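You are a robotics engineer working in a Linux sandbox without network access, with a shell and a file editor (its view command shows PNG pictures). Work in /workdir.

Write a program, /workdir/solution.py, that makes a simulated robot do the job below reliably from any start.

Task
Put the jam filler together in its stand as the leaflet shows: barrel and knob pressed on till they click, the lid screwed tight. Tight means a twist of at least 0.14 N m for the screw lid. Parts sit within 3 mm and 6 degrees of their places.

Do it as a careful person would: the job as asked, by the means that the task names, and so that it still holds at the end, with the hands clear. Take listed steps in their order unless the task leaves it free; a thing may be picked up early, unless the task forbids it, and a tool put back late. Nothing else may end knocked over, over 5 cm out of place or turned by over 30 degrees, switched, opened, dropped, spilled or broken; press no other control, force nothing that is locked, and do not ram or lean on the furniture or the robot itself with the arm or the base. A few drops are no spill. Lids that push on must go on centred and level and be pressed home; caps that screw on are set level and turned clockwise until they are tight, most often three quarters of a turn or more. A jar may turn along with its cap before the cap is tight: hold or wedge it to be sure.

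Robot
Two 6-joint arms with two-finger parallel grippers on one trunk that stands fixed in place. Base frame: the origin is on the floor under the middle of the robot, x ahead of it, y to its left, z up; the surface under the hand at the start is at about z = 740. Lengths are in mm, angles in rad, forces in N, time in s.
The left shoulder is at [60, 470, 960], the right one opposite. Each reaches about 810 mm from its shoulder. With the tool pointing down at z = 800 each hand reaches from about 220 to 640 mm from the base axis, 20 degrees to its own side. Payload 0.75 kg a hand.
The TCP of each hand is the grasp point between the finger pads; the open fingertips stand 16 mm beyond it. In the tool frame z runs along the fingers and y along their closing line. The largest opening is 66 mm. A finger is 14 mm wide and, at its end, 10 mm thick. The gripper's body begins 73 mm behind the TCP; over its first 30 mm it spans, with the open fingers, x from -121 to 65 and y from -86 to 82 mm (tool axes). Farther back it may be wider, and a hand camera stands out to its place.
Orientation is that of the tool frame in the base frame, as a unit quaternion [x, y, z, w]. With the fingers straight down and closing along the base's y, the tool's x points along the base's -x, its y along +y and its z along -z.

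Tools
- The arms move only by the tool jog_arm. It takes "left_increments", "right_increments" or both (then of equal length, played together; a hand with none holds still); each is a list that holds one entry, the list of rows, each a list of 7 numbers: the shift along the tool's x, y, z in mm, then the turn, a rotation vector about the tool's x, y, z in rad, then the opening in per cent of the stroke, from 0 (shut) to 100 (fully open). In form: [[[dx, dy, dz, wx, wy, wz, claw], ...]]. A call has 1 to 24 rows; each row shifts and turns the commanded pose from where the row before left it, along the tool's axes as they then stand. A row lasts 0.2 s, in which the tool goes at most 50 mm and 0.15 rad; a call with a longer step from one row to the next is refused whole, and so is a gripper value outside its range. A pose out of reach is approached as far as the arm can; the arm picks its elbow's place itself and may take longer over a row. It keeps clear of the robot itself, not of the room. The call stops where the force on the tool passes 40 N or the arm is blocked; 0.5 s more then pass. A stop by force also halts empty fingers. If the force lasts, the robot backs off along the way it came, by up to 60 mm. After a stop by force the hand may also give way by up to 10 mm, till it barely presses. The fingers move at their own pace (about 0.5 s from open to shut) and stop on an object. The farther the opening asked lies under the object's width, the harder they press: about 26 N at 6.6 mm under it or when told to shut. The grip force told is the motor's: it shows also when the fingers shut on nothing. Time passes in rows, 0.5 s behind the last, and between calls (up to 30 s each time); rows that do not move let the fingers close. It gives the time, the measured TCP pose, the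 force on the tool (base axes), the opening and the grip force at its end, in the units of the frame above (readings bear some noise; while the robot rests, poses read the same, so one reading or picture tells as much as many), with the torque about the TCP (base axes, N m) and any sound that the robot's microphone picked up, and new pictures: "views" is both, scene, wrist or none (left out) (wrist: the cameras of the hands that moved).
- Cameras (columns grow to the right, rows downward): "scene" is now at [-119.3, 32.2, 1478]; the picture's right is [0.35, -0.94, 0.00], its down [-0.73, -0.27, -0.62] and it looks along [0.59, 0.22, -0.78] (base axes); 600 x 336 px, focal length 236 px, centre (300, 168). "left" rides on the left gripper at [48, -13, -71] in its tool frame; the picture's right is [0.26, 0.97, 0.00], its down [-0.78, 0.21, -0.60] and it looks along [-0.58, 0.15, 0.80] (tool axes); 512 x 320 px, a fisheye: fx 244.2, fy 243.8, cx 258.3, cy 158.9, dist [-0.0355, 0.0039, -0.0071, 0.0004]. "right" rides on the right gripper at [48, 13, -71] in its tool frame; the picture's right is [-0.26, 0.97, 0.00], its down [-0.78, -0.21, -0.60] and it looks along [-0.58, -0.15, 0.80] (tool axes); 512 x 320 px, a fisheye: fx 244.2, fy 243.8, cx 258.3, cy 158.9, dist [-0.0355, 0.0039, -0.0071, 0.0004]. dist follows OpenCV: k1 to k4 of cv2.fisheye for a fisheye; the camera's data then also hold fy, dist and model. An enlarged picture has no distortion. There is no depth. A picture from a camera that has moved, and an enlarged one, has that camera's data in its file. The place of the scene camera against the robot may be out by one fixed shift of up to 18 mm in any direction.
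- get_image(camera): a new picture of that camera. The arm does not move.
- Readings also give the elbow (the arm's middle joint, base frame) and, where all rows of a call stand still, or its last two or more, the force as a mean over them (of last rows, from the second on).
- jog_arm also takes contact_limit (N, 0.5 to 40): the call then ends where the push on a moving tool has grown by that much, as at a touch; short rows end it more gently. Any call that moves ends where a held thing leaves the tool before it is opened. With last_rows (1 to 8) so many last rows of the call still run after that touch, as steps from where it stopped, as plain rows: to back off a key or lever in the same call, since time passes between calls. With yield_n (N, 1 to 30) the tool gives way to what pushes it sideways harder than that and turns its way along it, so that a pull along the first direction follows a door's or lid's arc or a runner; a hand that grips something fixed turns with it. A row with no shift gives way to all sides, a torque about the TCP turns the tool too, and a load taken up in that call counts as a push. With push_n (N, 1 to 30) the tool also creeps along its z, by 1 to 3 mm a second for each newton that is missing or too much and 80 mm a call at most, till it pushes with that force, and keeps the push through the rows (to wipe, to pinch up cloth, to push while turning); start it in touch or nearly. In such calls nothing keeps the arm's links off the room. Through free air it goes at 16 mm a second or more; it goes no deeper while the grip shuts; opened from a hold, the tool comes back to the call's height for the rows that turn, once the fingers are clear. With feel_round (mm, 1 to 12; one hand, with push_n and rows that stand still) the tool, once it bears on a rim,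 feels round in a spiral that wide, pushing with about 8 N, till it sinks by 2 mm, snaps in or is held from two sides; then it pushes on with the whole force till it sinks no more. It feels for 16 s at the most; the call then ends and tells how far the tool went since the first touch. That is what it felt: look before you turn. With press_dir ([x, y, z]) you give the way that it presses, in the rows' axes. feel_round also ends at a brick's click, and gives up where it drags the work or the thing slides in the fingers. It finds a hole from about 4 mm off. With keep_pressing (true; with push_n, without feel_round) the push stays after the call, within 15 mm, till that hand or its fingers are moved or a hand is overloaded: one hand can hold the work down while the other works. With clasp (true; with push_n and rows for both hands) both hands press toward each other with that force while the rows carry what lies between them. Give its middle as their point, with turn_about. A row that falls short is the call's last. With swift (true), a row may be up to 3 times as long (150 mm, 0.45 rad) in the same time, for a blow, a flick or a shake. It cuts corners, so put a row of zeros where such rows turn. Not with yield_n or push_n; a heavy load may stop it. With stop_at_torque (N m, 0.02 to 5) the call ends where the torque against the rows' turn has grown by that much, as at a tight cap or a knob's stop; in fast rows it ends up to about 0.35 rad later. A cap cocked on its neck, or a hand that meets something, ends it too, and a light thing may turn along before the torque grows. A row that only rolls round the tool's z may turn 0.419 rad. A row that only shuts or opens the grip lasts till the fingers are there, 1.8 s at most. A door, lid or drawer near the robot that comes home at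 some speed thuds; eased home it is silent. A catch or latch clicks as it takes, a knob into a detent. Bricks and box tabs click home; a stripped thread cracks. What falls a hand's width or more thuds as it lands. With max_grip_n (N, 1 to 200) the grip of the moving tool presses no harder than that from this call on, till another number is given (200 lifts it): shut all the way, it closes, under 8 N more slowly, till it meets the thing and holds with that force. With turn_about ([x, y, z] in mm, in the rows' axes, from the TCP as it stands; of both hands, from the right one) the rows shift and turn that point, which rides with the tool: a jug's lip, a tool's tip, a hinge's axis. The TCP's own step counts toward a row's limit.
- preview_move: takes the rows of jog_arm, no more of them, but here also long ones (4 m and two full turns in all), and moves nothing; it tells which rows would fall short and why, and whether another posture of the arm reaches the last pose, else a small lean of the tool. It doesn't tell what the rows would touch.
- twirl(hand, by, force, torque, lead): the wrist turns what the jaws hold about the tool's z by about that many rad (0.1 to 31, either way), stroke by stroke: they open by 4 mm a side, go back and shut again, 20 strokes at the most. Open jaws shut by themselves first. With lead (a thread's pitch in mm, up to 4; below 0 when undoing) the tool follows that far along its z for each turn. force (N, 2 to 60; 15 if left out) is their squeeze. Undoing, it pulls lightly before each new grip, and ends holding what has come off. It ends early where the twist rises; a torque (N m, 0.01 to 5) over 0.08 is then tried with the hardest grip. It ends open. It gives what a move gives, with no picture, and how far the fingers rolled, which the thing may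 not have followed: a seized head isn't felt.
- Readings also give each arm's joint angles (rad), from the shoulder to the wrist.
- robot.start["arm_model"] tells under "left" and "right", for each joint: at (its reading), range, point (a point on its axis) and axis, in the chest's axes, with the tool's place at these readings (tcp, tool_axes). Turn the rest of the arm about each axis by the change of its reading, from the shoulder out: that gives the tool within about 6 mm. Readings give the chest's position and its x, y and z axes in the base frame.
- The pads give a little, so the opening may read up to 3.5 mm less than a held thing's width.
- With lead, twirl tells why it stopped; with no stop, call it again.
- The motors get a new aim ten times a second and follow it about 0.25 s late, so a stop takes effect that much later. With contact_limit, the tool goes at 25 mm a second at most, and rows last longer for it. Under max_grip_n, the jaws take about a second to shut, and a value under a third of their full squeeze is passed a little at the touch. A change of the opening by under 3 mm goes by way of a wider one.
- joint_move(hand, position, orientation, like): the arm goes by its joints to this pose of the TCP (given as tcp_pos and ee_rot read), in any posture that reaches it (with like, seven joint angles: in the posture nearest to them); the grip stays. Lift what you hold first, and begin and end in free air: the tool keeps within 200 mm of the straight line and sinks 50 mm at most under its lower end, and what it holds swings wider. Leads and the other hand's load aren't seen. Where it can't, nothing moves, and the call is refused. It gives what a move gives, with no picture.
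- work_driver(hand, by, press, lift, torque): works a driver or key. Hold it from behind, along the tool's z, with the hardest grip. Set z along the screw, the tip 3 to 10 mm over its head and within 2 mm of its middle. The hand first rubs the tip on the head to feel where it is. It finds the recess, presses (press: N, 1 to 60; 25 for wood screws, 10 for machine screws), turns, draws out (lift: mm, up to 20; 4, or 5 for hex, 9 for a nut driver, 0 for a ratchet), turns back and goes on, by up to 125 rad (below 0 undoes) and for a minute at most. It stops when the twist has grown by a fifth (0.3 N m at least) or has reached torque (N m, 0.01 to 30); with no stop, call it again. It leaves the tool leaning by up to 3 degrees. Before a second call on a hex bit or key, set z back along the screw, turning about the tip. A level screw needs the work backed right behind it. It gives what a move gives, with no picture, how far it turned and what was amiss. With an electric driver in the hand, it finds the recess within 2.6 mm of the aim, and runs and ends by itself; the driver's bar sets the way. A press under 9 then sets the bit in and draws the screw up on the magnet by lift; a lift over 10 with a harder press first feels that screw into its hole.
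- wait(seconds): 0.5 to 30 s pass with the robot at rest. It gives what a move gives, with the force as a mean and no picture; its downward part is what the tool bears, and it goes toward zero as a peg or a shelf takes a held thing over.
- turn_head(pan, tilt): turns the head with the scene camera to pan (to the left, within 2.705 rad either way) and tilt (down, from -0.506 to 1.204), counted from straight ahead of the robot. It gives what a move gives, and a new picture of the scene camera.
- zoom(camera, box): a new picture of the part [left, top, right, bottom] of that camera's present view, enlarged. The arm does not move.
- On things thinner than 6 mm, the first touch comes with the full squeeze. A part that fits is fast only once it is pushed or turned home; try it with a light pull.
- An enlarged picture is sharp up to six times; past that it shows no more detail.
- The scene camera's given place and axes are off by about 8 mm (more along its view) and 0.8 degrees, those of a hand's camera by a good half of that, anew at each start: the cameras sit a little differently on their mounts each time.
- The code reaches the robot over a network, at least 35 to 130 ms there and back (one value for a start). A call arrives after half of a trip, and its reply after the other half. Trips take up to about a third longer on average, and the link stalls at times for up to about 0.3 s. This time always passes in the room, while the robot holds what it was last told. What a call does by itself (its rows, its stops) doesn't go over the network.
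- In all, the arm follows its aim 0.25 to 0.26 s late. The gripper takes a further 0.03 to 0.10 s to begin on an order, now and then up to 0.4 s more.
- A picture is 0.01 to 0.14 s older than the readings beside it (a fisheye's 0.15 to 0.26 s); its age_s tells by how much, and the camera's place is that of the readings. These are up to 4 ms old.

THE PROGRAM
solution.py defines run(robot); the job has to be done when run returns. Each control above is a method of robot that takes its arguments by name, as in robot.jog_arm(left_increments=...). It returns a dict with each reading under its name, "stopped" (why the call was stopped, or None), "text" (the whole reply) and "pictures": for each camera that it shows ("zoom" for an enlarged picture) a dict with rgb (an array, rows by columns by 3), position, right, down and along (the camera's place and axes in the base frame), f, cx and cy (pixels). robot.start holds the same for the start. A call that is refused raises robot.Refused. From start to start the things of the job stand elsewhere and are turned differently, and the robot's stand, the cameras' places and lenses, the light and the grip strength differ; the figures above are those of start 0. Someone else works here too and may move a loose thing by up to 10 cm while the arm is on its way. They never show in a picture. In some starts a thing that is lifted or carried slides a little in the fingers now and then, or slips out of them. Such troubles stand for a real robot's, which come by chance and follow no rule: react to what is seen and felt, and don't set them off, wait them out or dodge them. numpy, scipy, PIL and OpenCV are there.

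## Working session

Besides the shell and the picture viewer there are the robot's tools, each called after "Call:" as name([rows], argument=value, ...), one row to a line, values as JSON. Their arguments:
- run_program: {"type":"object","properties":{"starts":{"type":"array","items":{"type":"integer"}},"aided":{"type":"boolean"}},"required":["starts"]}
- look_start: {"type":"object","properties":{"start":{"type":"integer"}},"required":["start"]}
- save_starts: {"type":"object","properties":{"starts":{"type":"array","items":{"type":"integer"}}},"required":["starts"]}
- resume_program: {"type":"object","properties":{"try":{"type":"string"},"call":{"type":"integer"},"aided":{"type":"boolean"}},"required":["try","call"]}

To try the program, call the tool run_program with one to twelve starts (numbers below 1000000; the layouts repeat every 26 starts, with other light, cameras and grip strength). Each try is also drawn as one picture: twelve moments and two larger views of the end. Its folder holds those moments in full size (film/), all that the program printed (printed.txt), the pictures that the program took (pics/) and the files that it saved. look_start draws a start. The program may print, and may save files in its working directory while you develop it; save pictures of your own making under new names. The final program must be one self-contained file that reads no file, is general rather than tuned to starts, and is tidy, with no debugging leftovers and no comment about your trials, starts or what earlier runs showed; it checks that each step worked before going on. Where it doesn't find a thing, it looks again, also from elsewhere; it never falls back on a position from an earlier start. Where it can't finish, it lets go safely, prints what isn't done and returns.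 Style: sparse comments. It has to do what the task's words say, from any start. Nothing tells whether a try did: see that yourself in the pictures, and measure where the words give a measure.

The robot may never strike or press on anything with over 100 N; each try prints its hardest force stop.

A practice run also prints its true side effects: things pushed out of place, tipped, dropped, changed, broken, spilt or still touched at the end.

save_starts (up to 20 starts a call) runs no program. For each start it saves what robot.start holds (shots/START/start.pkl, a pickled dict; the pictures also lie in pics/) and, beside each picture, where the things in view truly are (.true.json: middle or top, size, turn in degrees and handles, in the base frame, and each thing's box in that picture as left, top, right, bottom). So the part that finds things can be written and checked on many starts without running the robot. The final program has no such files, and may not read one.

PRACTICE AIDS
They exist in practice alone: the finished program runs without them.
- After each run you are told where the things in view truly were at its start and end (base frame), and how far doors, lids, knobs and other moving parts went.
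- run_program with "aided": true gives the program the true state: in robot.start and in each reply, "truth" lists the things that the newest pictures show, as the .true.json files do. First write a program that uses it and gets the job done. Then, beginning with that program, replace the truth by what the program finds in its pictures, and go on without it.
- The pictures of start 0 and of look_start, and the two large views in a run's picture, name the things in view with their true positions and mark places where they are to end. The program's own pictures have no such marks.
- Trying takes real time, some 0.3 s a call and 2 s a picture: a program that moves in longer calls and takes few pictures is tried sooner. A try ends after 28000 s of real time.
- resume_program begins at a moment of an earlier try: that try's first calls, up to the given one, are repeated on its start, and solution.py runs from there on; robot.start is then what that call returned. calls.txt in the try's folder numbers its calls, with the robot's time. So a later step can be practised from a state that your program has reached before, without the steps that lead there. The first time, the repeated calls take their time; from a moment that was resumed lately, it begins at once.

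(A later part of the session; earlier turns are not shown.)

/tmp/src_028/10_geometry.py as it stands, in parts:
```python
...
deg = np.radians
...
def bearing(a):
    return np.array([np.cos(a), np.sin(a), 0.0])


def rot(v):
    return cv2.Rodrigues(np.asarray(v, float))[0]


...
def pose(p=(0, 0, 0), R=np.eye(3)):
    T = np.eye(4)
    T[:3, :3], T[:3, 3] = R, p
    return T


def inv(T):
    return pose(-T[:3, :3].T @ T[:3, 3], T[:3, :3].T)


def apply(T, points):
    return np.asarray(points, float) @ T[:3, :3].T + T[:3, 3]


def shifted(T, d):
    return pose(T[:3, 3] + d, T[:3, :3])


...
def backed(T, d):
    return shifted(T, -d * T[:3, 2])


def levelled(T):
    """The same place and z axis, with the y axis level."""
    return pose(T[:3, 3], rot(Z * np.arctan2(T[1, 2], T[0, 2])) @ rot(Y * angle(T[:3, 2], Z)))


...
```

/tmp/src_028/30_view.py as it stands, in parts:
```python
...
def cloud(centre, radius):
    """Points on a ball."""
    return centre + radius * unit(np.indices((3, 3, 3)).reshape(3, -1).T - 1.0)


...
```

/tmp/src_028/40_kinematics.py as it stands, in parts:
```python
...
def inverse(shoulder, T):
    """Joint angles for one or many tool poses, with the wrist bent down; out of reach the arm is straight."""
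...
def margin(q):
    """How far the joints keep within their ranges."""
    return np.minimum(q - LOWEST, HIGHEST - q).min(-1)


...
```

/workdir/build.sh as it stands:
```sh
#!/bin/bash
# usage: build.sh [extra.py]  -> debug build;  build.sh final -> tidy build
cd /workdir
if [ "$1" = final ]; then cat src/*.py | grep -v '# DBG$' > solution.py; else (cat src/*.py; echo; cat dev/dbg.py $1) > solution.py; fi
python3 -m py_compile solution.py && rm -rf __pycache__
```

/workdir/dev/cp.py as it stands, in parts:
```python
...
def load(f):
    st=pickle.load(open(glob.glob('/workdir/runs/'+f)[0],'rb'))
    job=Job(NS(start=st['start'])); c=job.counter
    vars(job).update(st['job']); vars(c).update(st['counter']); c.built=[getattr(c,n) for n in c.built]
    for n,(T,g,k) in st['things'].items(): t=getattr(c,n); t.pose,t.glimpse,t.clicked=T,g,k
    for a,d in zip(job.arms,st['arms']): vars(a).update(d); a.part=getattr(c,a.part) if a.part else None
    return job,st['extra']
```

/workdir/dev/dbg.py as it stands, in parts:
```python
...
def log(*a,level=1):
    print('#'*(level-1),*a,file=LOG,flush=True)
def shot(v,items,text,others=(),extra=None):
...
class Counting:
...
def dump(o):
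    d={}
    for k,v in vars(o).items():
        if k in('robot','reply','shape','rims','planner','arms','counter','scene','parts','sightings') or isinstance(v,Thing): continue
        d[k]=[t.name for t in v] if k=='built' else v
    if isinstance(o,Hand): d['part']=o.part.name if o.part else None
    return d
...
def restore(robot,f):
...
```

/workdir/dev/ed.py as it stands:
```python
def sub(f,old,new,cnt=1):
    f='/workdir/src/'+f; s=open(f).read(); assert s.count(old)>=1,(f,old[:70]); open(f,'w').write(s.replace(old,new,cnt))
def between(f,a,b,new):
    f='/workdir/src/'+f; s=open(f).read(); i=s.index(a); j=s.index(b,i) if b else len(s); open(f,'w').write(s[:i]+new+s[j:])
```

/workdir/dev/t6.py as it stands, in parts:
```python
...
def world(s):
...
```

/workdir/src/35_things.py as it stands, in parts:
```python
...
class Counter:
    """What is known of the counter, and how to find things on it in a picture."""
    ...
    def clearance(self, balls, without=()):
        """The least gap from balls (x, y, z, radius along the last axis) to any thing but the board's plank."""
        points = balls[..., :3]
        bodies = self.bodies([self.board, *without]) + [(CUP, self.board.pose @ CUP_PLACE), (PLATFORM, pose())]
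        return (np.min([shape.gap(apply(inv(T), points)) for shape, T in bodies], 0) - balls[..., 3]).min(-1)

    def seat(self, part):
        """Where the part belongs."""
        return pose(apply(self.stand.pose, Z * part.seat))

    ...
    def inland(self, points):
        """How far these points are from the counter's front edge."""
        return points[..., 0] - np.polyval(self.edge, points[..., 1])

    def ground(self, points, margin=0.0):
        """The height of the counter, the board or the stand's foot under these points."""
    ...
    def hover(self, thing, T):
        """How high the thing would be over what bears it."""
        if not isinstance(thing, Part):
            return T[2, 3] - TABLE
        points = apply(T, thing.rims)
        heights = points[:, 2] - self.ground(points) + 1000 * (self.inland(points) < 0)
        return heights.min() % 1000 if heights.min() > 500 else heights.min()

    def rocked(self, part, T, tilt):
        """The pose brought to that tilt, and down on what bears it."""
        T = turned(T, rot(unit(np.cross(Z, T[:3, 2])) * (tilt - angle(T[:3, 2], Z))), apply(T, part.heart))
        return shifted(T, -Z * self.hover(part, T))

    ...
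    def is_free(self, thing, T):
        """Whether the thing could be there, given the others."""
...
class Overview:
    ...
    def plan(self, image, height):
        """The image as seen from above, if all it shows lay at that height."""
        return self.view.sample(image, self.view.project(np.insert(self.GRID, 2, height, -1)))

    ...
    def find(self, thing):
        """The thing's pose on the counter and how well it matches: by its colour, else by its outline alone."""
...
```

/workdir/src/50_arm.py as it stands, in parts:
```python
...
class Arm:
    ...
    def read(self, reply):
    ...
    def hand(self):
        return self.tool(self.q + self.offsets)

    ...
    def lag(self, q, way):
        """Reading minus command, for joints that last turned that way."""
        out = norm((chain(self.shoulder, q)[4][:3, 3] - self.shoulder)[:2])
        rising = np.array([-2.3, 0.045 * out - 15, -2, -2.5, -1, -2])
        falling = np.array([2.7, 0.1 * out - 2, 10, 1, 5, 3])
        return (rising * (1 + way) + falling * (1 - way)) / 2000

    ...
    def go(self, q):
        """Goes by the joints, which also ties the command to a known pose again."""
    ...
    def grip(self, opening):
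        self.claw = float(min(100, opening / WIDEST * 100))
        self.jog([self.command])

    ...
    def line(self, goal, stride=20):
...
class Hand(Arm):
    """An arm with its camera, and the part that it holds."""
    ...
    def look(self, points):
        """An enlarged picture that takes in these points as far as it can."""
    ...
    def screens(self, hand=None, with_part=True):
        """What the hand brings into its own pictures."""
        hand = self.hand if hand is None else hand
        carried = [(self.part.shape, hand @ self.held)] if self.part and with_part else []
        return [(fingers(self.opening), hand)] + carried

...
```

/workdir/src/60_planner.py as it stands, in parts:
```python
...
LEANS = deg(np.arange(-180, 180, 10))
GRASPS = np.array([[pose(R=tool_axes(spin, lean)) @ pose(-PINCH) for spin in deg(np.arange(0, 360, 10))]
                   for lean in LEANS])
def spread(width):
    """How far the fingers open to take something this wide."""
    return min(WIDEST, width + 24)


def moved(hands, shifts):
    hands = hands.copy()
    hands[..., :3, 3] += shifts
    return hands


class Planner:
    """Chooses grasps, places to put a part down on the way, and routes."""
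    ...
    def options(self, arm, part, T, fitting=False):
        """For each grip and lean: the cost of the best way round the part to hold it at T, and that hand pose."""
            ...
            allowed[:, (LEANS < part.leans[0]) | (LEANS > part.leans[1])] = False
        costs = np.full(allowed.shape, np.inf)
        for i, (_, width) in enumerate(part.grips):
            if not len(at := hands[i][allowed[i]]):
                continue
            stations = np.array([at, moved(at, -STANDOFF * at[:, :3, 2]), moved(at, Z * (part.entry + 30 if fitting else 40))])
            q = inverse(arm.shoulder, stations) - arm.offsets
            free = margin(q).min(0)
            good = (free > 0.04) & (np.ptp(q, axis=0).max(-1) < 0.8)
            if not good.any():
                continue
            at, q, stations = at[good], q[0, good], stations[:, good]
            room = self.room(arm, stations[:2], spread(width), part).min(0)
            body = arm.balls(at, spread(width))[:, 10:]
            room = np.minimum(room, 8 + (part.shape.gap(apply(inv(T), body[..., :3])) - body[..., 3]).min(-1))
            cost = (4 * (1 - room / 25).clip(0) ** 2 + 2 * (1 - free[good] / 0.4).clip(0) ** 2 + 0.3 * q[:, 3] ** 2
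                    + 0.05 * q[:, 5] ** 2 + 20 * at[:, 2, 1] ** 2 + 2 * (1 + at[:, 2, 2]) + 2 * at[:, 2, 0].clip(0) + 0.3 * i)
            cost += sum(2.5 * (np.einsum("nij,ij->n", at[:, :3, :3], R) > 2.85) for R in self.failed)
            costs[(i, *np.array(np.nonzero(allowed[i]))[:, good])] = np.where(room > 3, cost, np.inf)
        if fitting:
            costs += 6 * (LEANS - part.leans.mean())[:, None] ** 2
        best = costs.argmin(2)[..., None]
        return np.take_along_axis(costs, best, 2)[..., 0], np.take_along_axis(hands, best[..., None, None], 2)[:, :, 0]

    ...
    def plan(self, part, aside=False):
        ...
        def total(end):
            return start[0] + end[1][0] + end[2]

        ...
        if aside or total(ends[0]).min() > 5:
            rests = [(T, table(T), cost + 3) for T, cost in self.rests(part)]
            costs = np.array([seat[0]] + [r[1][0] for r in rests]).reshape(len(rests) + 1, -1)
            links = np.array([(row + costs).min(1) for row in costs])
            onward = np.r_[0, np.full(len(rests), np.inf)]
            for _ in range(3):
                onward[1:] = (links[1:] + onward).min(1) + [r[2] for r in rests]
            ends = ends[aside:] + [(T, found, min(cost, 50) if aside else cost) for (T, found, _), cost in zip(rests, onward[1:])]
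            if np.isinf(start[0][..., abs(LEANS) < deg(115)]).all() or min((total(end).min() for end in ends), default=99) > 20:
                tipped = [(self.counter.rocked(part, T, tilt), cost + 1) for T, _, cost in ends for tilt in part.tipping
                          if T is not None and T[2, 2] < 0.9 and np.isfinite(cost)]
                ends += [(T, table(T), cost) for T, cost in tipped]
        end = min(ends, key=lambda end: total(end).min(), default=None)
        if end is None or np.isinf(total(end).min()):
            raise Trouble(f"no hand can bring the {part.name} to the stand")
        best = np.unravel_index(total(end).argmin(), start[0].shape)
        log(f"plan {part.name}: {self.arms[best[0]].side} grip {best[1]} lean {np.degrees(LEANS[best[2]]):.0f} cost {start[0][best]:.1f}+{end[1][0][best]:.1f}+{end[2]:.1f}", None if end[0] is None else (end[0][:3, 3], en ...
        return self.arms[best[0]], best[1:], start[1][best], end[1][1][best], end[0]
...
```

```bash
cd /workdir && sed -n 158,178p runs/029_start12/calls.txt; ls runs/029_start12/cp* | head; cat dev/x.py | head -30; grep -n -B3 -A16 'checkpoint barrel 170' runs/029_start12/log.txt | cut -c1-140 | head -30
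```

```text
158 248.3 s jog_arm
159 249.2 s jog_arm
160 250.2 s jog_arm
161 251.1 s jog_arm
162 251.9 s jog_arm
163 252.9 s jog_arm
164 253.7 s jog_arm
165 254.6 s jog_arm
166 255.5 s jog_arm
167 256.8 s jog_arm
168 258.5 s wait
169 259.5 s jog_arm
170 260.8 s jog_arm
171 271.5 s jog_arm
172 272.7 s joint_move
173 275.2 s joint_move
174 277.4 s joint_move
175 278.6 s wait
176 278.7 s zoom
177 285.9 s wait
178 286.8 s jog_arm
runs/029_start12/cp055_calibrated.pkl
runs/029_start12/cp087_nozzle.pkl
runs/029_start12/cp128_nozzle_lowered.pkl
runs/029_start12/cp133_nozzle.pkl
runs/029_start12/cp170_barrel.pkl
runs/029_start12/cp176_trouble.pkl
runs/029_start12/cp216_barrel.pkl
runs/029_start12/cp245_barrel_lowered.pkl
runs/029_start12/cp254_barrel.pkl
runs/029_start12/cp309_piston_lowered.pkl
def run(robot):
    arms={s:Hand(robot,s) for s in ('right','left')}
    for a,s in zip(arms.values(),(-1,1)): a.go(a.joints(pose((290,540*s,1080),tool_axes(0.3*s,0))))
    np.set_printoptions(precision=2)
    for f in [glob.glob('/workdir/runs/024_start5/cp*nozzle.pkl')[0],glob.glob('/workdir/runs/024_start18/cp*nozzle.pkl')[0],sorted(glob.glob('/workdir/runs/024_start22/cp*barrel.pkl'))[1]]:
        d=pickle.load(open(f,'rb'))['arms'][1]; a=arms['left']
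        T=backed(a.tool(d['q']),-55); log(f[-30:],T[:3,3],T[:3,2],T[:3,0],a.joints(T))
        q0=a.joints(shifted(T,Z*60))
        Ts=[a.tool(q) for q in np.linspace(a.q,q0,6)]+[shifted(T,Z*h) for h in range(20,-21,-4)]
        rows=[[*(inv(A)@B)[:3,3].tolist(),*rotvec(inv(A)@B).tolist(),100] for A,B in zip(Ts,Ts[1:])]
        log(robot.preview_move(left_increments=[rows])['text'])
        B=a.balls(T,66); log(np.round(B[np.argsort(B[:,0]-B[:,3])[:3]]).tolist())
131-#   lower -3.1 1.2 [ 0.8 -1.9] [-0.4  3.5  5.4] 
132-   lowered to 1.2 [ 0.8 -1.9] [-0.4  3.5  5.4]
133-   press 0 -0.2 [-0.5 -0.9] [ 0.4 -1.4 -2.6] -1.02 -0.01 
134: checkpoint barrel 170
135- plan barrel: right grip 0 lean 70 cost 0.9+2.2+3.1 (array([302., -84., 740.]), array([0., 0., 1.]))
136- sight first 0.11
137- sight barrel 0.43 [-16.7 -25.1   2.9] tilt 90.8 hover 2.4
138-#    [s29]
139- TROUBLE the barrel is not where it was
140- checkpoint trouble 176
141- survey board 0.81 [444.4 135.7 755.5]
142- survey stand 0.65 [ 506.5 -261.7  754.7]
143- survey knob 0.91 (array([373.3, 210.1, 760.6]), 0)
144- survey collar 0.81 (array([488.6, -37.3, 746.1]), 0)
145- survey piston 0.87 (array([414.2,  58.6, 805.7]), 1)
146- survey lid 0.78 (array([431.9, 331.3, 751.1]), 0)
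147-#   band 0.07941994190216067 0.0016450436909994925
148-   on the stand? 0.11
149- survey barrel 0.75 (array([ 316.9, -122.4,  763.6]), 91)
150-#    [s30]
```

```bash
cd /workdir && cat > dev/x.py <<'E'
def run(robot):
    robot=Counting(robot)
    job,_=restore(robot,'029_start12/cp170*'); arm=job.arms[1]; part=job.counter.barrel; T=part.pose
    arm.claw=0.0; arm.command=arm.q-arm.lag(arm.q,0); arm.bias*=0
    arm.go(arm.q)
    T0=T.copy()
    def see(tag):
        nonlocal T
        view=arm.look([cloud(apply(T,part.shape.centre),70)])
        T,q=view.find(part.shape,T,20,arm.screens(),slack=(20,0.15))
        log(tag,f"t={arm.reply['time']:.1f} open {arm.opening} q {q:.2f}",apply(inv(T0),apply(T,part.shape.centre))-part.shape.centre,apply(T,part.shape.centre)-apply(T0,part.shape.centre),'hand',arm.hand[:3,3],arm.force)
        shot(view,[(part.shape,T)],tag)
    see('held'); arm.grip(50); see('50'); see('50'); see('50'); arm.grip(66); see('66'); see('66'); see('66')
    arm.line(backed(arm.hand,55)); see('back')
    for i in range(4): robot.wait(seconds=5); see('later')
E
./build.sh dev/x.py
```

```text
(no output)
```

Call:
resume_program(try="029_start12", call=166)

```text
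start 12: the program ran to its end; ended at 303 s after 32 calls; force stops 0; side effects: none; picture: runs/030_start12/film.png
truly, at the start (base frame, mm): filler stand middle [510.0, -247.0, 782.0], turned -15.0 degrees; long nozzle middle [513.0, 299.0, 781.0], turned -117.0 degrees; piston middle [406.0, 60.0, 805.0], turned 62.0 degrees; stop collar middle [479.0, -34.0, 746.0], turned 40.0 degrees; barrel middle [607.0, 83.0, 763.0], turned -96.0 degrees; screw lid middle [425.0, 327.0, 751.0], turned -94.0 degrees; knob middle [367.0, 209.0, 760.0], turned -16.0 degrees; drying board middle [448.0, 138.0, 777.0], turned -91.0 degrees; filler leaflet middle [766.0, -22.0, 873.0], turned -91.0 degrees
truly, at the end (base frame, mm): filler stand middle [510.0, -247.0, 782.0], turned -15.0 degrees; long nozzle middle [507.0, -258.0, 804.0], turned -92.0 degrees; piston middle [406.0, 60.0, 805.0], turned 62.0 degrees; stop collar middle [479.0, -34.0, 746.0], turned 40.0 degrees; barrel middle [342.0, -68.0, 763.0], turned -120.0 degrees; screw lid middle [425.0, 327.0, 751.0], turned -94.0 degrees; knob middle [367.0, 209.0, 760.0], turned -16.0 degrees; drying board middle [448.0, 138.0, 777.0], turned -91.0 degrees; filler leaflet middle [766.0, -22.0, 873.0], turned -91.0 degrees
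```

```bash
cd /workdir && grep -v '^#' runs/030_start12/log.txt
```

```text
 held t=256.7 open 44.9 q 0.80 [-1.3  0.   0.3] [ 0.1 -0.4  1.3] hand [347.6 -74.5 772.4] [ 0.3 -0.1 -0.7]
 50 t=259.4 open 49.7 q 0.77 [-0.2  1.8 -0. ] [0.8 1.4 0.7] hand [347.8 -74.6 772.8] [ 0.   0.3 -0.3]
 50 t=261.1 open 49.7 q 0.79 [-0.3  1.7  0.1] [0.9 1.3 0.7] hand [347.6 -74.8 773.1] [-0.3 -0.1 -0.4]
 50 t=262.9 open 49.7 q 0.78 [-0.3  1.6  0.1] [0.8 1.2 0.8] hand [347.6 -74.9 773.3] [ 0.4  0.  -1.1]
 66 t=265.7 open 65.8 q 0.79 [2.1 9.5 0. ] [5.  8.4 0.7] hand [348.5 -74.9 773.7] [ 0.1 -2.4 -0.4]
 66 t=267.8 open 65.8 q 0.78 [ 2.2 10.1  0. ] [5.2 8.8 0.8] hand [348.1 -74.1 773.5] [ 0.3  2.2 -1.9]
 66 t=269.6 open 65.8 q 0.78 [ 2.2  9.9 -0. ] [5.1 8.7 0.7] hand [348.2 -74.3 773.8] [-0.5  0.8 -0.3]
 back t=272.5 open 65.8 q 0.82 [ 1.6  7.  -1. ] [2.8 6.6 0.5] hand [323.8 -61.5 822.5] [ 2.3 -4.5 -1.9]
 later t=280.1 open 65.8 q 0.81 [ 1.4  6.8 -0.9] [2.8 6.4 0.5] hand [323.1 -61.  823.5] [ 0.6 -3.3 -2. ]
 later t=287.4 open 65.8 q 0.81 [ 1.5  6.7 -1.1] [2.5 6.5 0.5] hand [322.7 -60.7 824.7] [ 1.5 -2.3 -0.9]
 later t=294.8 open 65.8 q 0.80 [ 1.3  6.9 -1. ] [2.7 6.6 0.7] hand [322.6 -61.  826.2] [ 0.9 -1.  -0.5]
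 later t=302.2 open 65.8 q 0.81 [ 1.6  6.9 -1. ] [2.7 6.6 0.4] hand [322.5 -61.4 827.5] [ 1.  -1.3 -1.4]
```

```bash
cd /workdir && cat > dev/x.py <<'E'
def run(robot):
    robot=Counting(robot)
    job,_=restore(robot,'029_start12/cp170*'); arm=job.arms[1]; part=job.counter.barrel; T=part.pose
    T0=T.copy()
    def see(tag):
        nonlocal T
        view=arm.look([cloud(apply(T,part.shape.centre),90)])
        T,q=view.find(part.shape,T,30,arm.screens(),slack=(20,0.15))
        log(tag,f"t={arm.reply['time']:.1f} open {arm.opening} q {q:.2f}",apply(inv(T0),apply(T,part.shape.centre))-part.shape.centre,apply(T,part.shape.centre)-apply(T0,part.shape.centre),'hand',arm.hand[:3,3],arm.force)
        shot(view,[(part.shape,T)],tag)
    see('back');see('back');see('back')
    for i in range(4): robot.wait(seconds=5); see('later')
E
./build.sh dev/x.py
```

```text
(no output)
```

Call:
resume_program(try="029_start12", call=170)

```text
start 12: the program ran to its end; ended at 295 s after 18 calls; force stops 0; side effects: none; picture: runs/031_start12/film.png
truly, at the start (base frame, mm): filler stand middle [510.0, -247.0, 782.0], turned -15.0 degrees; long nozzle middle [513.0, 299.0, 781.0], turned -117.0 degrees; piston middle [406.0, 60.0, 805.0], turned 62.0 degrees; stop collar middle [479.0, -34.0, 746.0], turned 40.0 degrees; barrel middle [607.0, 83.0, 763.0], turned -96.0 degrees; screw lid middle [425.0, 327.0, 751.0], turned -94.0 degrees; knob middle [367.0, 209.0, 760.0], turned -16.0 degrees; drying board middle [448.0, 138.0, 777.0], turned -91.0 degrees; filler leaflet middle [766.0, -22.0, 873.0], turned -91.0 degrees
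truly, at the end (base frame, mm): filler stand middle [510.0, -247.0, 782.0], turned -15.0 degrees; long nozzle middle [507.0, -258.0, 804.0], turned -92.0 degrees; piston middle [406.0, 60.0, 805.0], turned 62.0 degrees; stop collar middle [479.0, -34.0, 746.0], turned 40.0 degrees; barrel middle [346.0, -64.0, 763.0], turned -121.0 degrees; knob middle [367.0, 209.0, 760.0], turned -16.0 degrees; drying board middle [448.0, 138.0, 777.0], turned -91.0 degrees; filler leaflet middle [766.0, -22.0, 873.0], turned -91.0 degrees
```

```bash
cd /workdir && grep -v '^#' runs/031_start12/log.txt
```

```text
 back t=260.8 open 65.9 q 0.79 [ 3.  11.4 -0. ] [ 5.9 10.2  0.3] hand [324.5 -64.1 824. ] [ 1.1 -5.1 -1.1]
 back t=263.2 open 65.9 q 0.79 [ 3.  11.5 -0. ] [ 6.  10.2  0.4] hand [324.2 -63.9 824.3] [ 2.  -3.7 -2. ]
 back t=264.9 open 65.9 q 0.79 [ 3.  11.6 -0. ] [ 6.1 10.3  0.4] hand [323.8 -63.8 824.8] [ 1.6 -4.2 -2.2]
 later t=272.5 open 65.9 q 0.79 [ 2.9 11.5  0.2] [ 6.1 10.1  0.5] hand [323.5 -63.5 826.2] [ 1.3 -3.  -2.7]
 later t=280.0 open 65.9 q 0.79 [ 3.  11.5  0. ] [ 6.1 10.3  0.4] hand [323.  -63.8 827.7] [ 0.8 -2.9 -1.7]
 later t=287.6 open 65.9 q 0.79 [ 3.2 11.4 -0.1] [ 6.  10.3  0.1] hand [322.7 -63.9 829. ] [ 1.4 -2.1 -1.5]
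 later t=295.1 open 65.9 q 0.78 [ 3.  11.6  0.3] [ 6.3 10.1  0.4] hand [322.8 -64.1 830.3] [ 1.2 -1.  -1.1]
```

```bash
cd /workdir && cat > dev/x.py <<'E'
def run(robot):
    robot.wait(seconds=0.5)
E
./build.sh dev/x.py
```

```text
(no output)
```

Call:
resume_program(try="029_start12", call=173)

```text
start 12: the program ran to its end; ended at 275 s after 1 calls; force stops 0; side effects: none; picture: runs/032_start12/film.png
truly, at the start (base frame, mm): filler stand middle [510.0, -247.0, 782.0], turned -15.0 degrees; long nozzle middle [513.0, 299.0, 781.0], turned -117.0 degrees; piston middle [406.0, 60.0, 805.0], turned 62.0 degrees; stop collar middle [479.0, -34.0, 746.0], turned 40.0 degrees; barrel middle [607.0, 83.0, 763.0], turned -96.0 degrees; screw lid middle [425.0, 327.0, 751.0], turned -94.0 degrees; knob middle [367.0, 209.0, 760.0], turned -16.0 degrees; drying board middle [448.0, 138.0, 777.0], turned -91.0 degrees; filler leaflet middle [766.0, -22.0, 873.0], turned -91.0 degrees
truly, at the end (base frame, mm): filler stand middle [510.0, -247.0, 782.0], turned -15.0 degrees; long nozzle middle [507.0, -258.0, 804.0], turned -92.0 degrees; piston middle [406.0, 60.0, 805.0], turned 62.0 degrees; stop collar middle [479.0, -34.0, 746.0], turned 40.0 degrees; barrel middle [346.0, -64.0, 763.0], turned -121.0 degrees; screw lid middle [425.0, 327.0, 751.0], turned -94.0 degrees; knob middle [367.0, 209.0, 760.0], turned -16.0 degrees
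```

Call:
resume_program(try="029_start12", call=174)

```text
start 12: the program ran to its end; ended at 277 s after 1 calls; force stops 0; side effects: none; picture: runs/033_start12/film.png
truly, at the start (base frame, mm): filler stand middle [510.0, -247.0, 782.0], turned -15.0 degrees; long nozzle middle [513.0, 299.0, 781.0], turned -117.0 degrees; piston middle [406.0, 60.0, 805.0], turned 62.0 degrees; stop collar middle [479.0, -34.0, 746.0], turned 40.0 degrees; barrel middle [607.0, 83.0, 763.0], turned -96.0 degrees; screw lid middle [425.0, 327.0, 751.0], turned -94.0 degrees; knob middle [367.0, 209.0, 760.0], turned -16.0 degrees; drying board middle [448.0, 138.0, 777.0], turned -91.0 degrees; filler leaflet middle [766.0, -22.0, 873.0], turned -91.0 degrees
truly, at the end (base frame, mm): filler stand middle [510.0, -247.0, 782.0], turned -15.0 degrees; long nozzle middle [507.0, -258.0, 804.0], turned -92.0 degrees; piston middle [406.0, 60.0, 805.0], turned 62.0 degrees; stop collar middle [479.0, -34.0, 746.0], turned 40.0 degrees; barrel middle [296.0, -30.0, 763.0], turned -122.0 degrees; screw lid middle [425.0, 327.0, 751.0], turned -94.0 degrees; knob middle [367.0, 209.0, 760.0], turned -16.0 degrees; drying board middle [448.0, 138.0, 777.0], turned -91.0 degrees; filler leaflet middle [766.0, -22.0, 873.0], turned -91.0 degrees
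```

```bash
cd /workdir
cat > dev/mkworlds.py <<'E'
exec(open('/workdir/dev/t6.py').read().split("if __name__")[0])
W={}
for s in range(26):
    c=world(s); W[s]=(c.edge,{t.name:t.pose for t in [c.leaflet,c.board,c.stand]+c.parts})
pickle.dump(W,open('/workdir/dev/worlds.pkl','wb'))
E
OMP_NUM_THREADS=1 python3 dev/mkworlds.py
cat > dev/t9.py <<'E'
exec(open('/workdir/dev/lib.py').read())
from types import SimpleNamespace as NS
W=pickle.load(open('/workdir/dev/worlds.pkl','rb'))
st=pickle.load(open('/workdir/shots/0/start.pkl','rb')); arms=[Hand(NS(start=st),s) for s in ('right','left')]
lines=[]
def log(*a,**k): lines.append(a[0])
def case(seed,mode):
    rng=np.random.default_rng(seed); s=seed%26; c=Counter(); c.edge=W[s][0]
    for n,T in W[s][1].items(): getattr(c,n).pose=T.copy()
    k=rng.choice(6,p=[.45,.15,.1,.1,.1,.1]) if mode=='move' else rng.integers(6); part=c.parts[k]
    for p in c.parts[:k]: c.built.append(p); p.pose=c.seat(p)
    for _ in range(500):
        T=part.pose; cen=apply(T,part.shape.centre); R=T[:3,:3]
        if k==0 or mode=='drop': R=rot(Z*rng.uniform(0,7))@rot(X*rng.choice([np.pi if k not in(2,4) else 0,part.lying]))
        elif 0.1<part.tilt<0.8: R=np.eye(3)
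        d=bearing(rng.uniform(0,7))*rng.uniform(30,100)
        T=pose(cen+d-R@part.shape.centre,R); T=shifted(T,-Z*c.hover(part,T)); P=apply(T,part.rims)
        if c.inland(P).min()>5 and np.ptp(c.ground(P,2))==0 and c.clearance(np.insert(P,3,0,-1),[part])>6 and c.is_free(part,T): break
    part.pose=T; return s,c,part
def chain_of(c,part):
    pl=Planner(c,arms); out=''
    for k in range(6):
        try: arm,grip,a,b,rest=pl.plan(part)
        except Trouble as e: return out+'FAIL'
        w=lines[-1].split(); out+=f"{arm.side[0].upper()}{w[4]}:{w[6]}({w[8].rsplit('+',1)[0]})"
        if rest is None: return out
        out+='~' if rest[2,2]<0.9 else '>'
        part.pose=c.rocked(part,rest,part.lying if rest[2,2]<0.7 else 0)
    return out+'LOOP'
if __name__=='__main__':
    mode=sys.argv[1]; seeds=range(*map(int,sys.argv[2].split('-'))) if '-' in sys.argv[2] else map(int,sys.argv[2:])
    for seed in seeds:
        s,c,part=case(seed,mode); d=f"{seed} L{s} {part.name} {np.round(apply(part.pose,part.shape.centre)[:2])} t{np.degrees(part.tilt):.0f} ax{np.round(part.pose[:2,2],1)}"
        print(d,chain_of(c,part),flush=True)
E
(OMP_NUM_THREADS=1 timeout 400 python3 dev/t9.py move 0-78 > /tmp/o1 & OMP_NUM_THREADS=1 timeout 400 python3 dev/t9.py move 78-156 > /tmp/o2; wait; cat /tmp/o1 /tmp/o2 | wc -l; grep -h -E 'FAIL|LOOP' /tmp/o1 /tmp/o2)
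```

```text
151
104 L0 collar [606.  13.] t0 ax[0. 0.] FAIL
```

```bash
cd /workdir && cat /tmp/o1 /tmp/o2 | awk '{n=gsub(/[~>]/,"&"); c[$3" "n]++} END{for(k in c) print k,c[k]}' | sort | tr '\n' ';'; echo; (OMP_NUM_THREADS=1 timeout 500 python3 dev/t9.py drop 0-60 > /tmp/o1 & OMP_NUM_THREADS=1 timeout 500 python3 dev/t9.py drop 60-120 > /tmp/o2; wait; cat /tmp/o1 /tmp/o2 | wc -l; grep -h -E 'FAIL|LOOP' /tmp/o1 /tmp/o2; cat /tmp/o1 /tmp/o2 | awk '{n=gsub(/[~>]/,"&"); for(i=1;i<=NF;i++) if($i~/^t[0-9]/) t=$i; c[$3" "t" "n]++} END{for(k in c) print k,c[k]}' | sort | tr '\n' ';')
```

```text
barrel 0 2;barrel 1 18;barrel 2 2;collar 0 2;collar 1 15;knob 0 10;knob 1 11;lid 0 5;lid 1 10;nozzle 0 5;nozzle 1 50;piston 0 9;piston 1 11;piston 2 1;
120
13 L13 knob [598.  24.] t63 ax[-0.3 -0.9] FAIL
30 L4 nozzle [623.   1.] t70 ax[-0.7 -0.6] FAIL
45 L19 knob [600. -86.] t63 ax[-0.5  0.8] FAIL
104 L0 collar [625.   5.] t0 ax[0. 0.] FAIL
barrel t180 2 7;barrel t90 1 4;collar t0 0 3;collar t0 1 7;collar t90 1 4;collar t90 2 7;knob t180 1 5;knob t180 2 4;knob t63 0 4;knob t63 1 10;lid t180 2 14;lid t90 1 8;lid t90 2 2;nozzle t180 1 14;nozzle t70 0 4;nozzle t70 1 5;piston t0 0 3;piston t0 1 5;piston t99 1 9;piston t99 2 1;
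```

```bash
cd /workdir && cat > /tmp/p.py <<'E'
exec(open('/workdir/dev/t9.py').read().split("if __name__")[0])
for seed,mode in ((104,'move'),(13,'drop'),(30,'drop'),(45,'drop'),(104,'drop')):
    s,c,part=case(seed,mode); pl=Planner(c,arms); T=levelled(part.pose)
    print(seed,part.name,apply(T,part.shape.centre),'leaflet',c.leaflet.pose[:2,3])
    for arm in arms:
        costs,_=pl.options(arm,part,part.pose); print('  ',arm.side,{(i,int(round(np.degrees(LEANS[j])))):round(float(costs[i,j]),1) for i,j in zip(*np.nonzero(np.isfinite(costs)))})
        H=np.array([T@pose(Z*h)@GRASPS for h,_ in part.grips]).reshape(-1,4,4); H=H[(H[:,2,2]<-0.2)&(abs(H[:,2,1])<0.4)]
        q=inverse(arm.shoulder,H)-arm.offsets; m=margin(q); q2=inverse(arm.shoulder,moved(H,-55*H[:,:3,2])); m2=margin(q2); m3=margin(inverse(arm.shoulder,moved(H,40*Z)))
        room=pl.room(arm,H,spread(part.grips[0][1]),part)
        sc=np.minimum(np.minimum(np.minimum(m,m2),m3)*100,room)
        for i in np.argsort(-sc)[:2]: print('      tilt %.0f ytilt %.2f'%(np.degrees(np.arccos(-H[i,2,2])),H[i,2,1]),'margins %.2f %.2f %.2f'%(m[i],m2[i],m3[i]),'room %.1f'%room[i],q[i])
E
OMP_NUM_THREADS=1 python3 /tmp/p.py; python3 -c "
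import pickle
s=pickle.load(open('/workdir/shots/0/start.pkl','rb')); print(s['arm_model']['left']['range'])"
```

```text
104 collar [605.97  13.27 746.  ] leaflet [729.29  -0.69]
   right {}
      tilt 60 ytilt 0.00 margins -0.08 0.14 0.02 room -9.5 [ 0.84  1.23  0.85 -1.41  0.43  1.65]
      tilt 60 ytilt 0.00 margins -0.14 0.09 -0.04 room -8.8 [ 0.57  1.29  0.72  1.27  0.58 -1.58]
   left {}
      tilt 50 ytilt -0.00 margins -0.00 0.15 0.09 room 4.8 [-0.79  1.15  0.9   0.92  0.43 -1.17]
      tilt 50 ytilt -0.00 margins -0.00 0.15 0.08 room 4.8 [-0.6   1.15  0.9  -0.92  0.43  1.17]
13 knob [597.7   24.49 755.91] leaflet [631.41  79.02]
   right {}
      tilt 54 ytilt -0.30 margins -0.09 0.15 0.00 room -9.0 [ 0.61  1.24  0.73  1.    0.56 -1.69]
      tilt 53 ytilt -0.15 margins -0.11 0.13 -0.02 room -9.7 [ 0.6   1.26  0.67  0.96  0.61 -1.48]
   left {}
      tilt 42 ytilt 0.30 margins -0.11 0.12 -0.02 room -8.9 [-0.55  1.26  0.6  -0.68  0.85  1.61]
      tilt 42 ytilt -0.30 margins -0.11 0.12 -0.02 room -3.0 [-0.54  1.26  0.6  -0.69  0.85 -1.52]
30 nozzle [623.41   0.58 757.25] leaflet [722.29  71.62]
   right {}
      tilt 42 ytilt -0.32 margins 0.02 0.23 0.10 room -3.5 [ 0.77  1.13  0.82 -0.49  0.54  0.21]
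      tilt 40 ytilt 0.00 margins 0.04 0.17 0.11 room -3.5 [ 0.71  1.11  0.83 -0.06  0.5   0.09]
   left {}
      tilt 19 ytilt 0.32 margins -0.22 -0.22 -0.22 room 39.1 [-0.75  1.37  0.2   0.08  1.9  -1.27]
      tilt 9 ytilt -0.16 margins -0.22 -0.22 -0.22 room 26.9 [-0.72  1.35  0.2  -0.03  1.43 -1.44]
45 knob [600.37 -85.99 755.91] leaflet [671.72  92.62]
   right {}
      tilt 25 ytilt -0.30 margins -0.02 0.16 0.04 room 17.5 [ 0.54  1.17  0.64  0.33  1.   -1.6 ]
      tilt 25 ytilt 0.30 margins -0.03 0.16 0.04 room 20.5 [0.54 1.18 0.64 0.33 1.   1.53]
   left {}
      tilt 7 ytilt 0.00 margins -0.22 -0.22 -0.22 room 40.1 [-0.81  1.36  0.2   0.03  1.7   0.21]
      tilt 12 ytilt 0.15 margins -0.22 -0.22 -0.22 room 45.7 [-0.85  1.37  0.2   0.18  1.66  0.24]
104 collar [624.76   4.56 746.  ] leaflet [729.29  -0.69]
   right {}
      tilt 60 ytilt 0.00 margins -0.11 0.13 -0.01 room -7.0 [ 0.59  1.26  0.78  1.33  0.4  -1.55]
      tilt 60 ytilt 0.00 margins -0.12 0.12 -0.02 room -7.6 [ 0.59  1.27  0.78  1.34  0.4  -1.56]
   left {}
      tilt 50 ytilt -0.00 margins -0.05 -0.02 0.03 room 4.8 [-0.73  1.2   0.79  0.52  0.33 -0.63]
      tilt 50 ytilt -0.00 margins -0.06 -0.00 0.03 room 4.8 [-0.64  1.21  0.78 -0.56  0.34  0.68]
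[[-3.05433, 3.05433], [-1.81514, 1.22173], [0.0, 0.0], [0.03491, 3.10669], [-3.05433, 3.05433], [-1.8326, 2.19911], [-3.05433, 3.05433]]
```

```bash
cd /workdir && cat > /tmp/e.py <<'E'
exec(open('/workdir/dev/ed.py').read())
sub('60_planner.py','good = (free > 0.04) &','good = (free > -0.05) &')
sub('60_planner.py','''            costs[(i, *np.array(np.nonzero(allowed[i]))[:, good])] = np.where(room > 3, cost, np.inf)
''','''            strain = np.maximum(3 - room, 100 * (0.04 - free[good]))
            cost += (strain > 0) * (10 + 2 * strain)
            costs[(i, *np.array(np.nonzero(allowed[i]))[:, good])] = np.where(room > -4, cost, np.inf)
''')
sub('60_planner.py','''            if np.isinf(start[0][..., abs(LEANS) < deg(115)]).all() or min((total(end).min() for end in ends), default=99) > 20:
''','''            if min((total(end).min() for end in ends), default=np.inf) > 15:
''')
E
python3 /tmp/e.py; OMP_NUM_THREADS=1 python3 dev/t9.py drop 13 30 45 104 &  OMP_NUM_THREADS=1 python3 dev/t9.py move 104 0 1 2 3; wait
```

```text
104 L0 collar [606.  13.] t0 ax[0. 0.] L1:40(23.6+1.4)>R0:20(0.4+1.9)
0 L0 piston [467.   6.] t0 ax[0. 0.] R0:20(0.3+1.7)
13 L13 knob [598.  24.] t63 ax[-0.3 -0.9] FAIL
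1 L1 barrel [455. 169.] t0 ax[0. 0.] L0:0(0.0+0.0)>R0:10(0.0+0.1)
30 L4 nozzle [623.   1.] t70 ax[-0.7 -0.6] R0:-30(30.3+1.0)~R0:40(3.8+3.7)
2 L2 nozzle [619. 346.] t180 ax[0. 0.] L1:130(3.1+2.3)~R0:40(1.4+3.7)
45 L19 knob [600. -86.] t63 ax[-0.5  0.8] FAIL
104 L0 collar [625.   5.] t0 ax[0. 0.] FAIL
3 L3 nozzle [292. 310.] t180 ax[0. 0.] L1:-120(2.5+1.8)~R0:40(1.7+3.8)
```

```bash
cd /workdir && ./build.sh && grep -h HEARD runs/0*/log.txt | sort | uniq -c
```

```text
     39  HEARD snap
      2  HEARD thud
```

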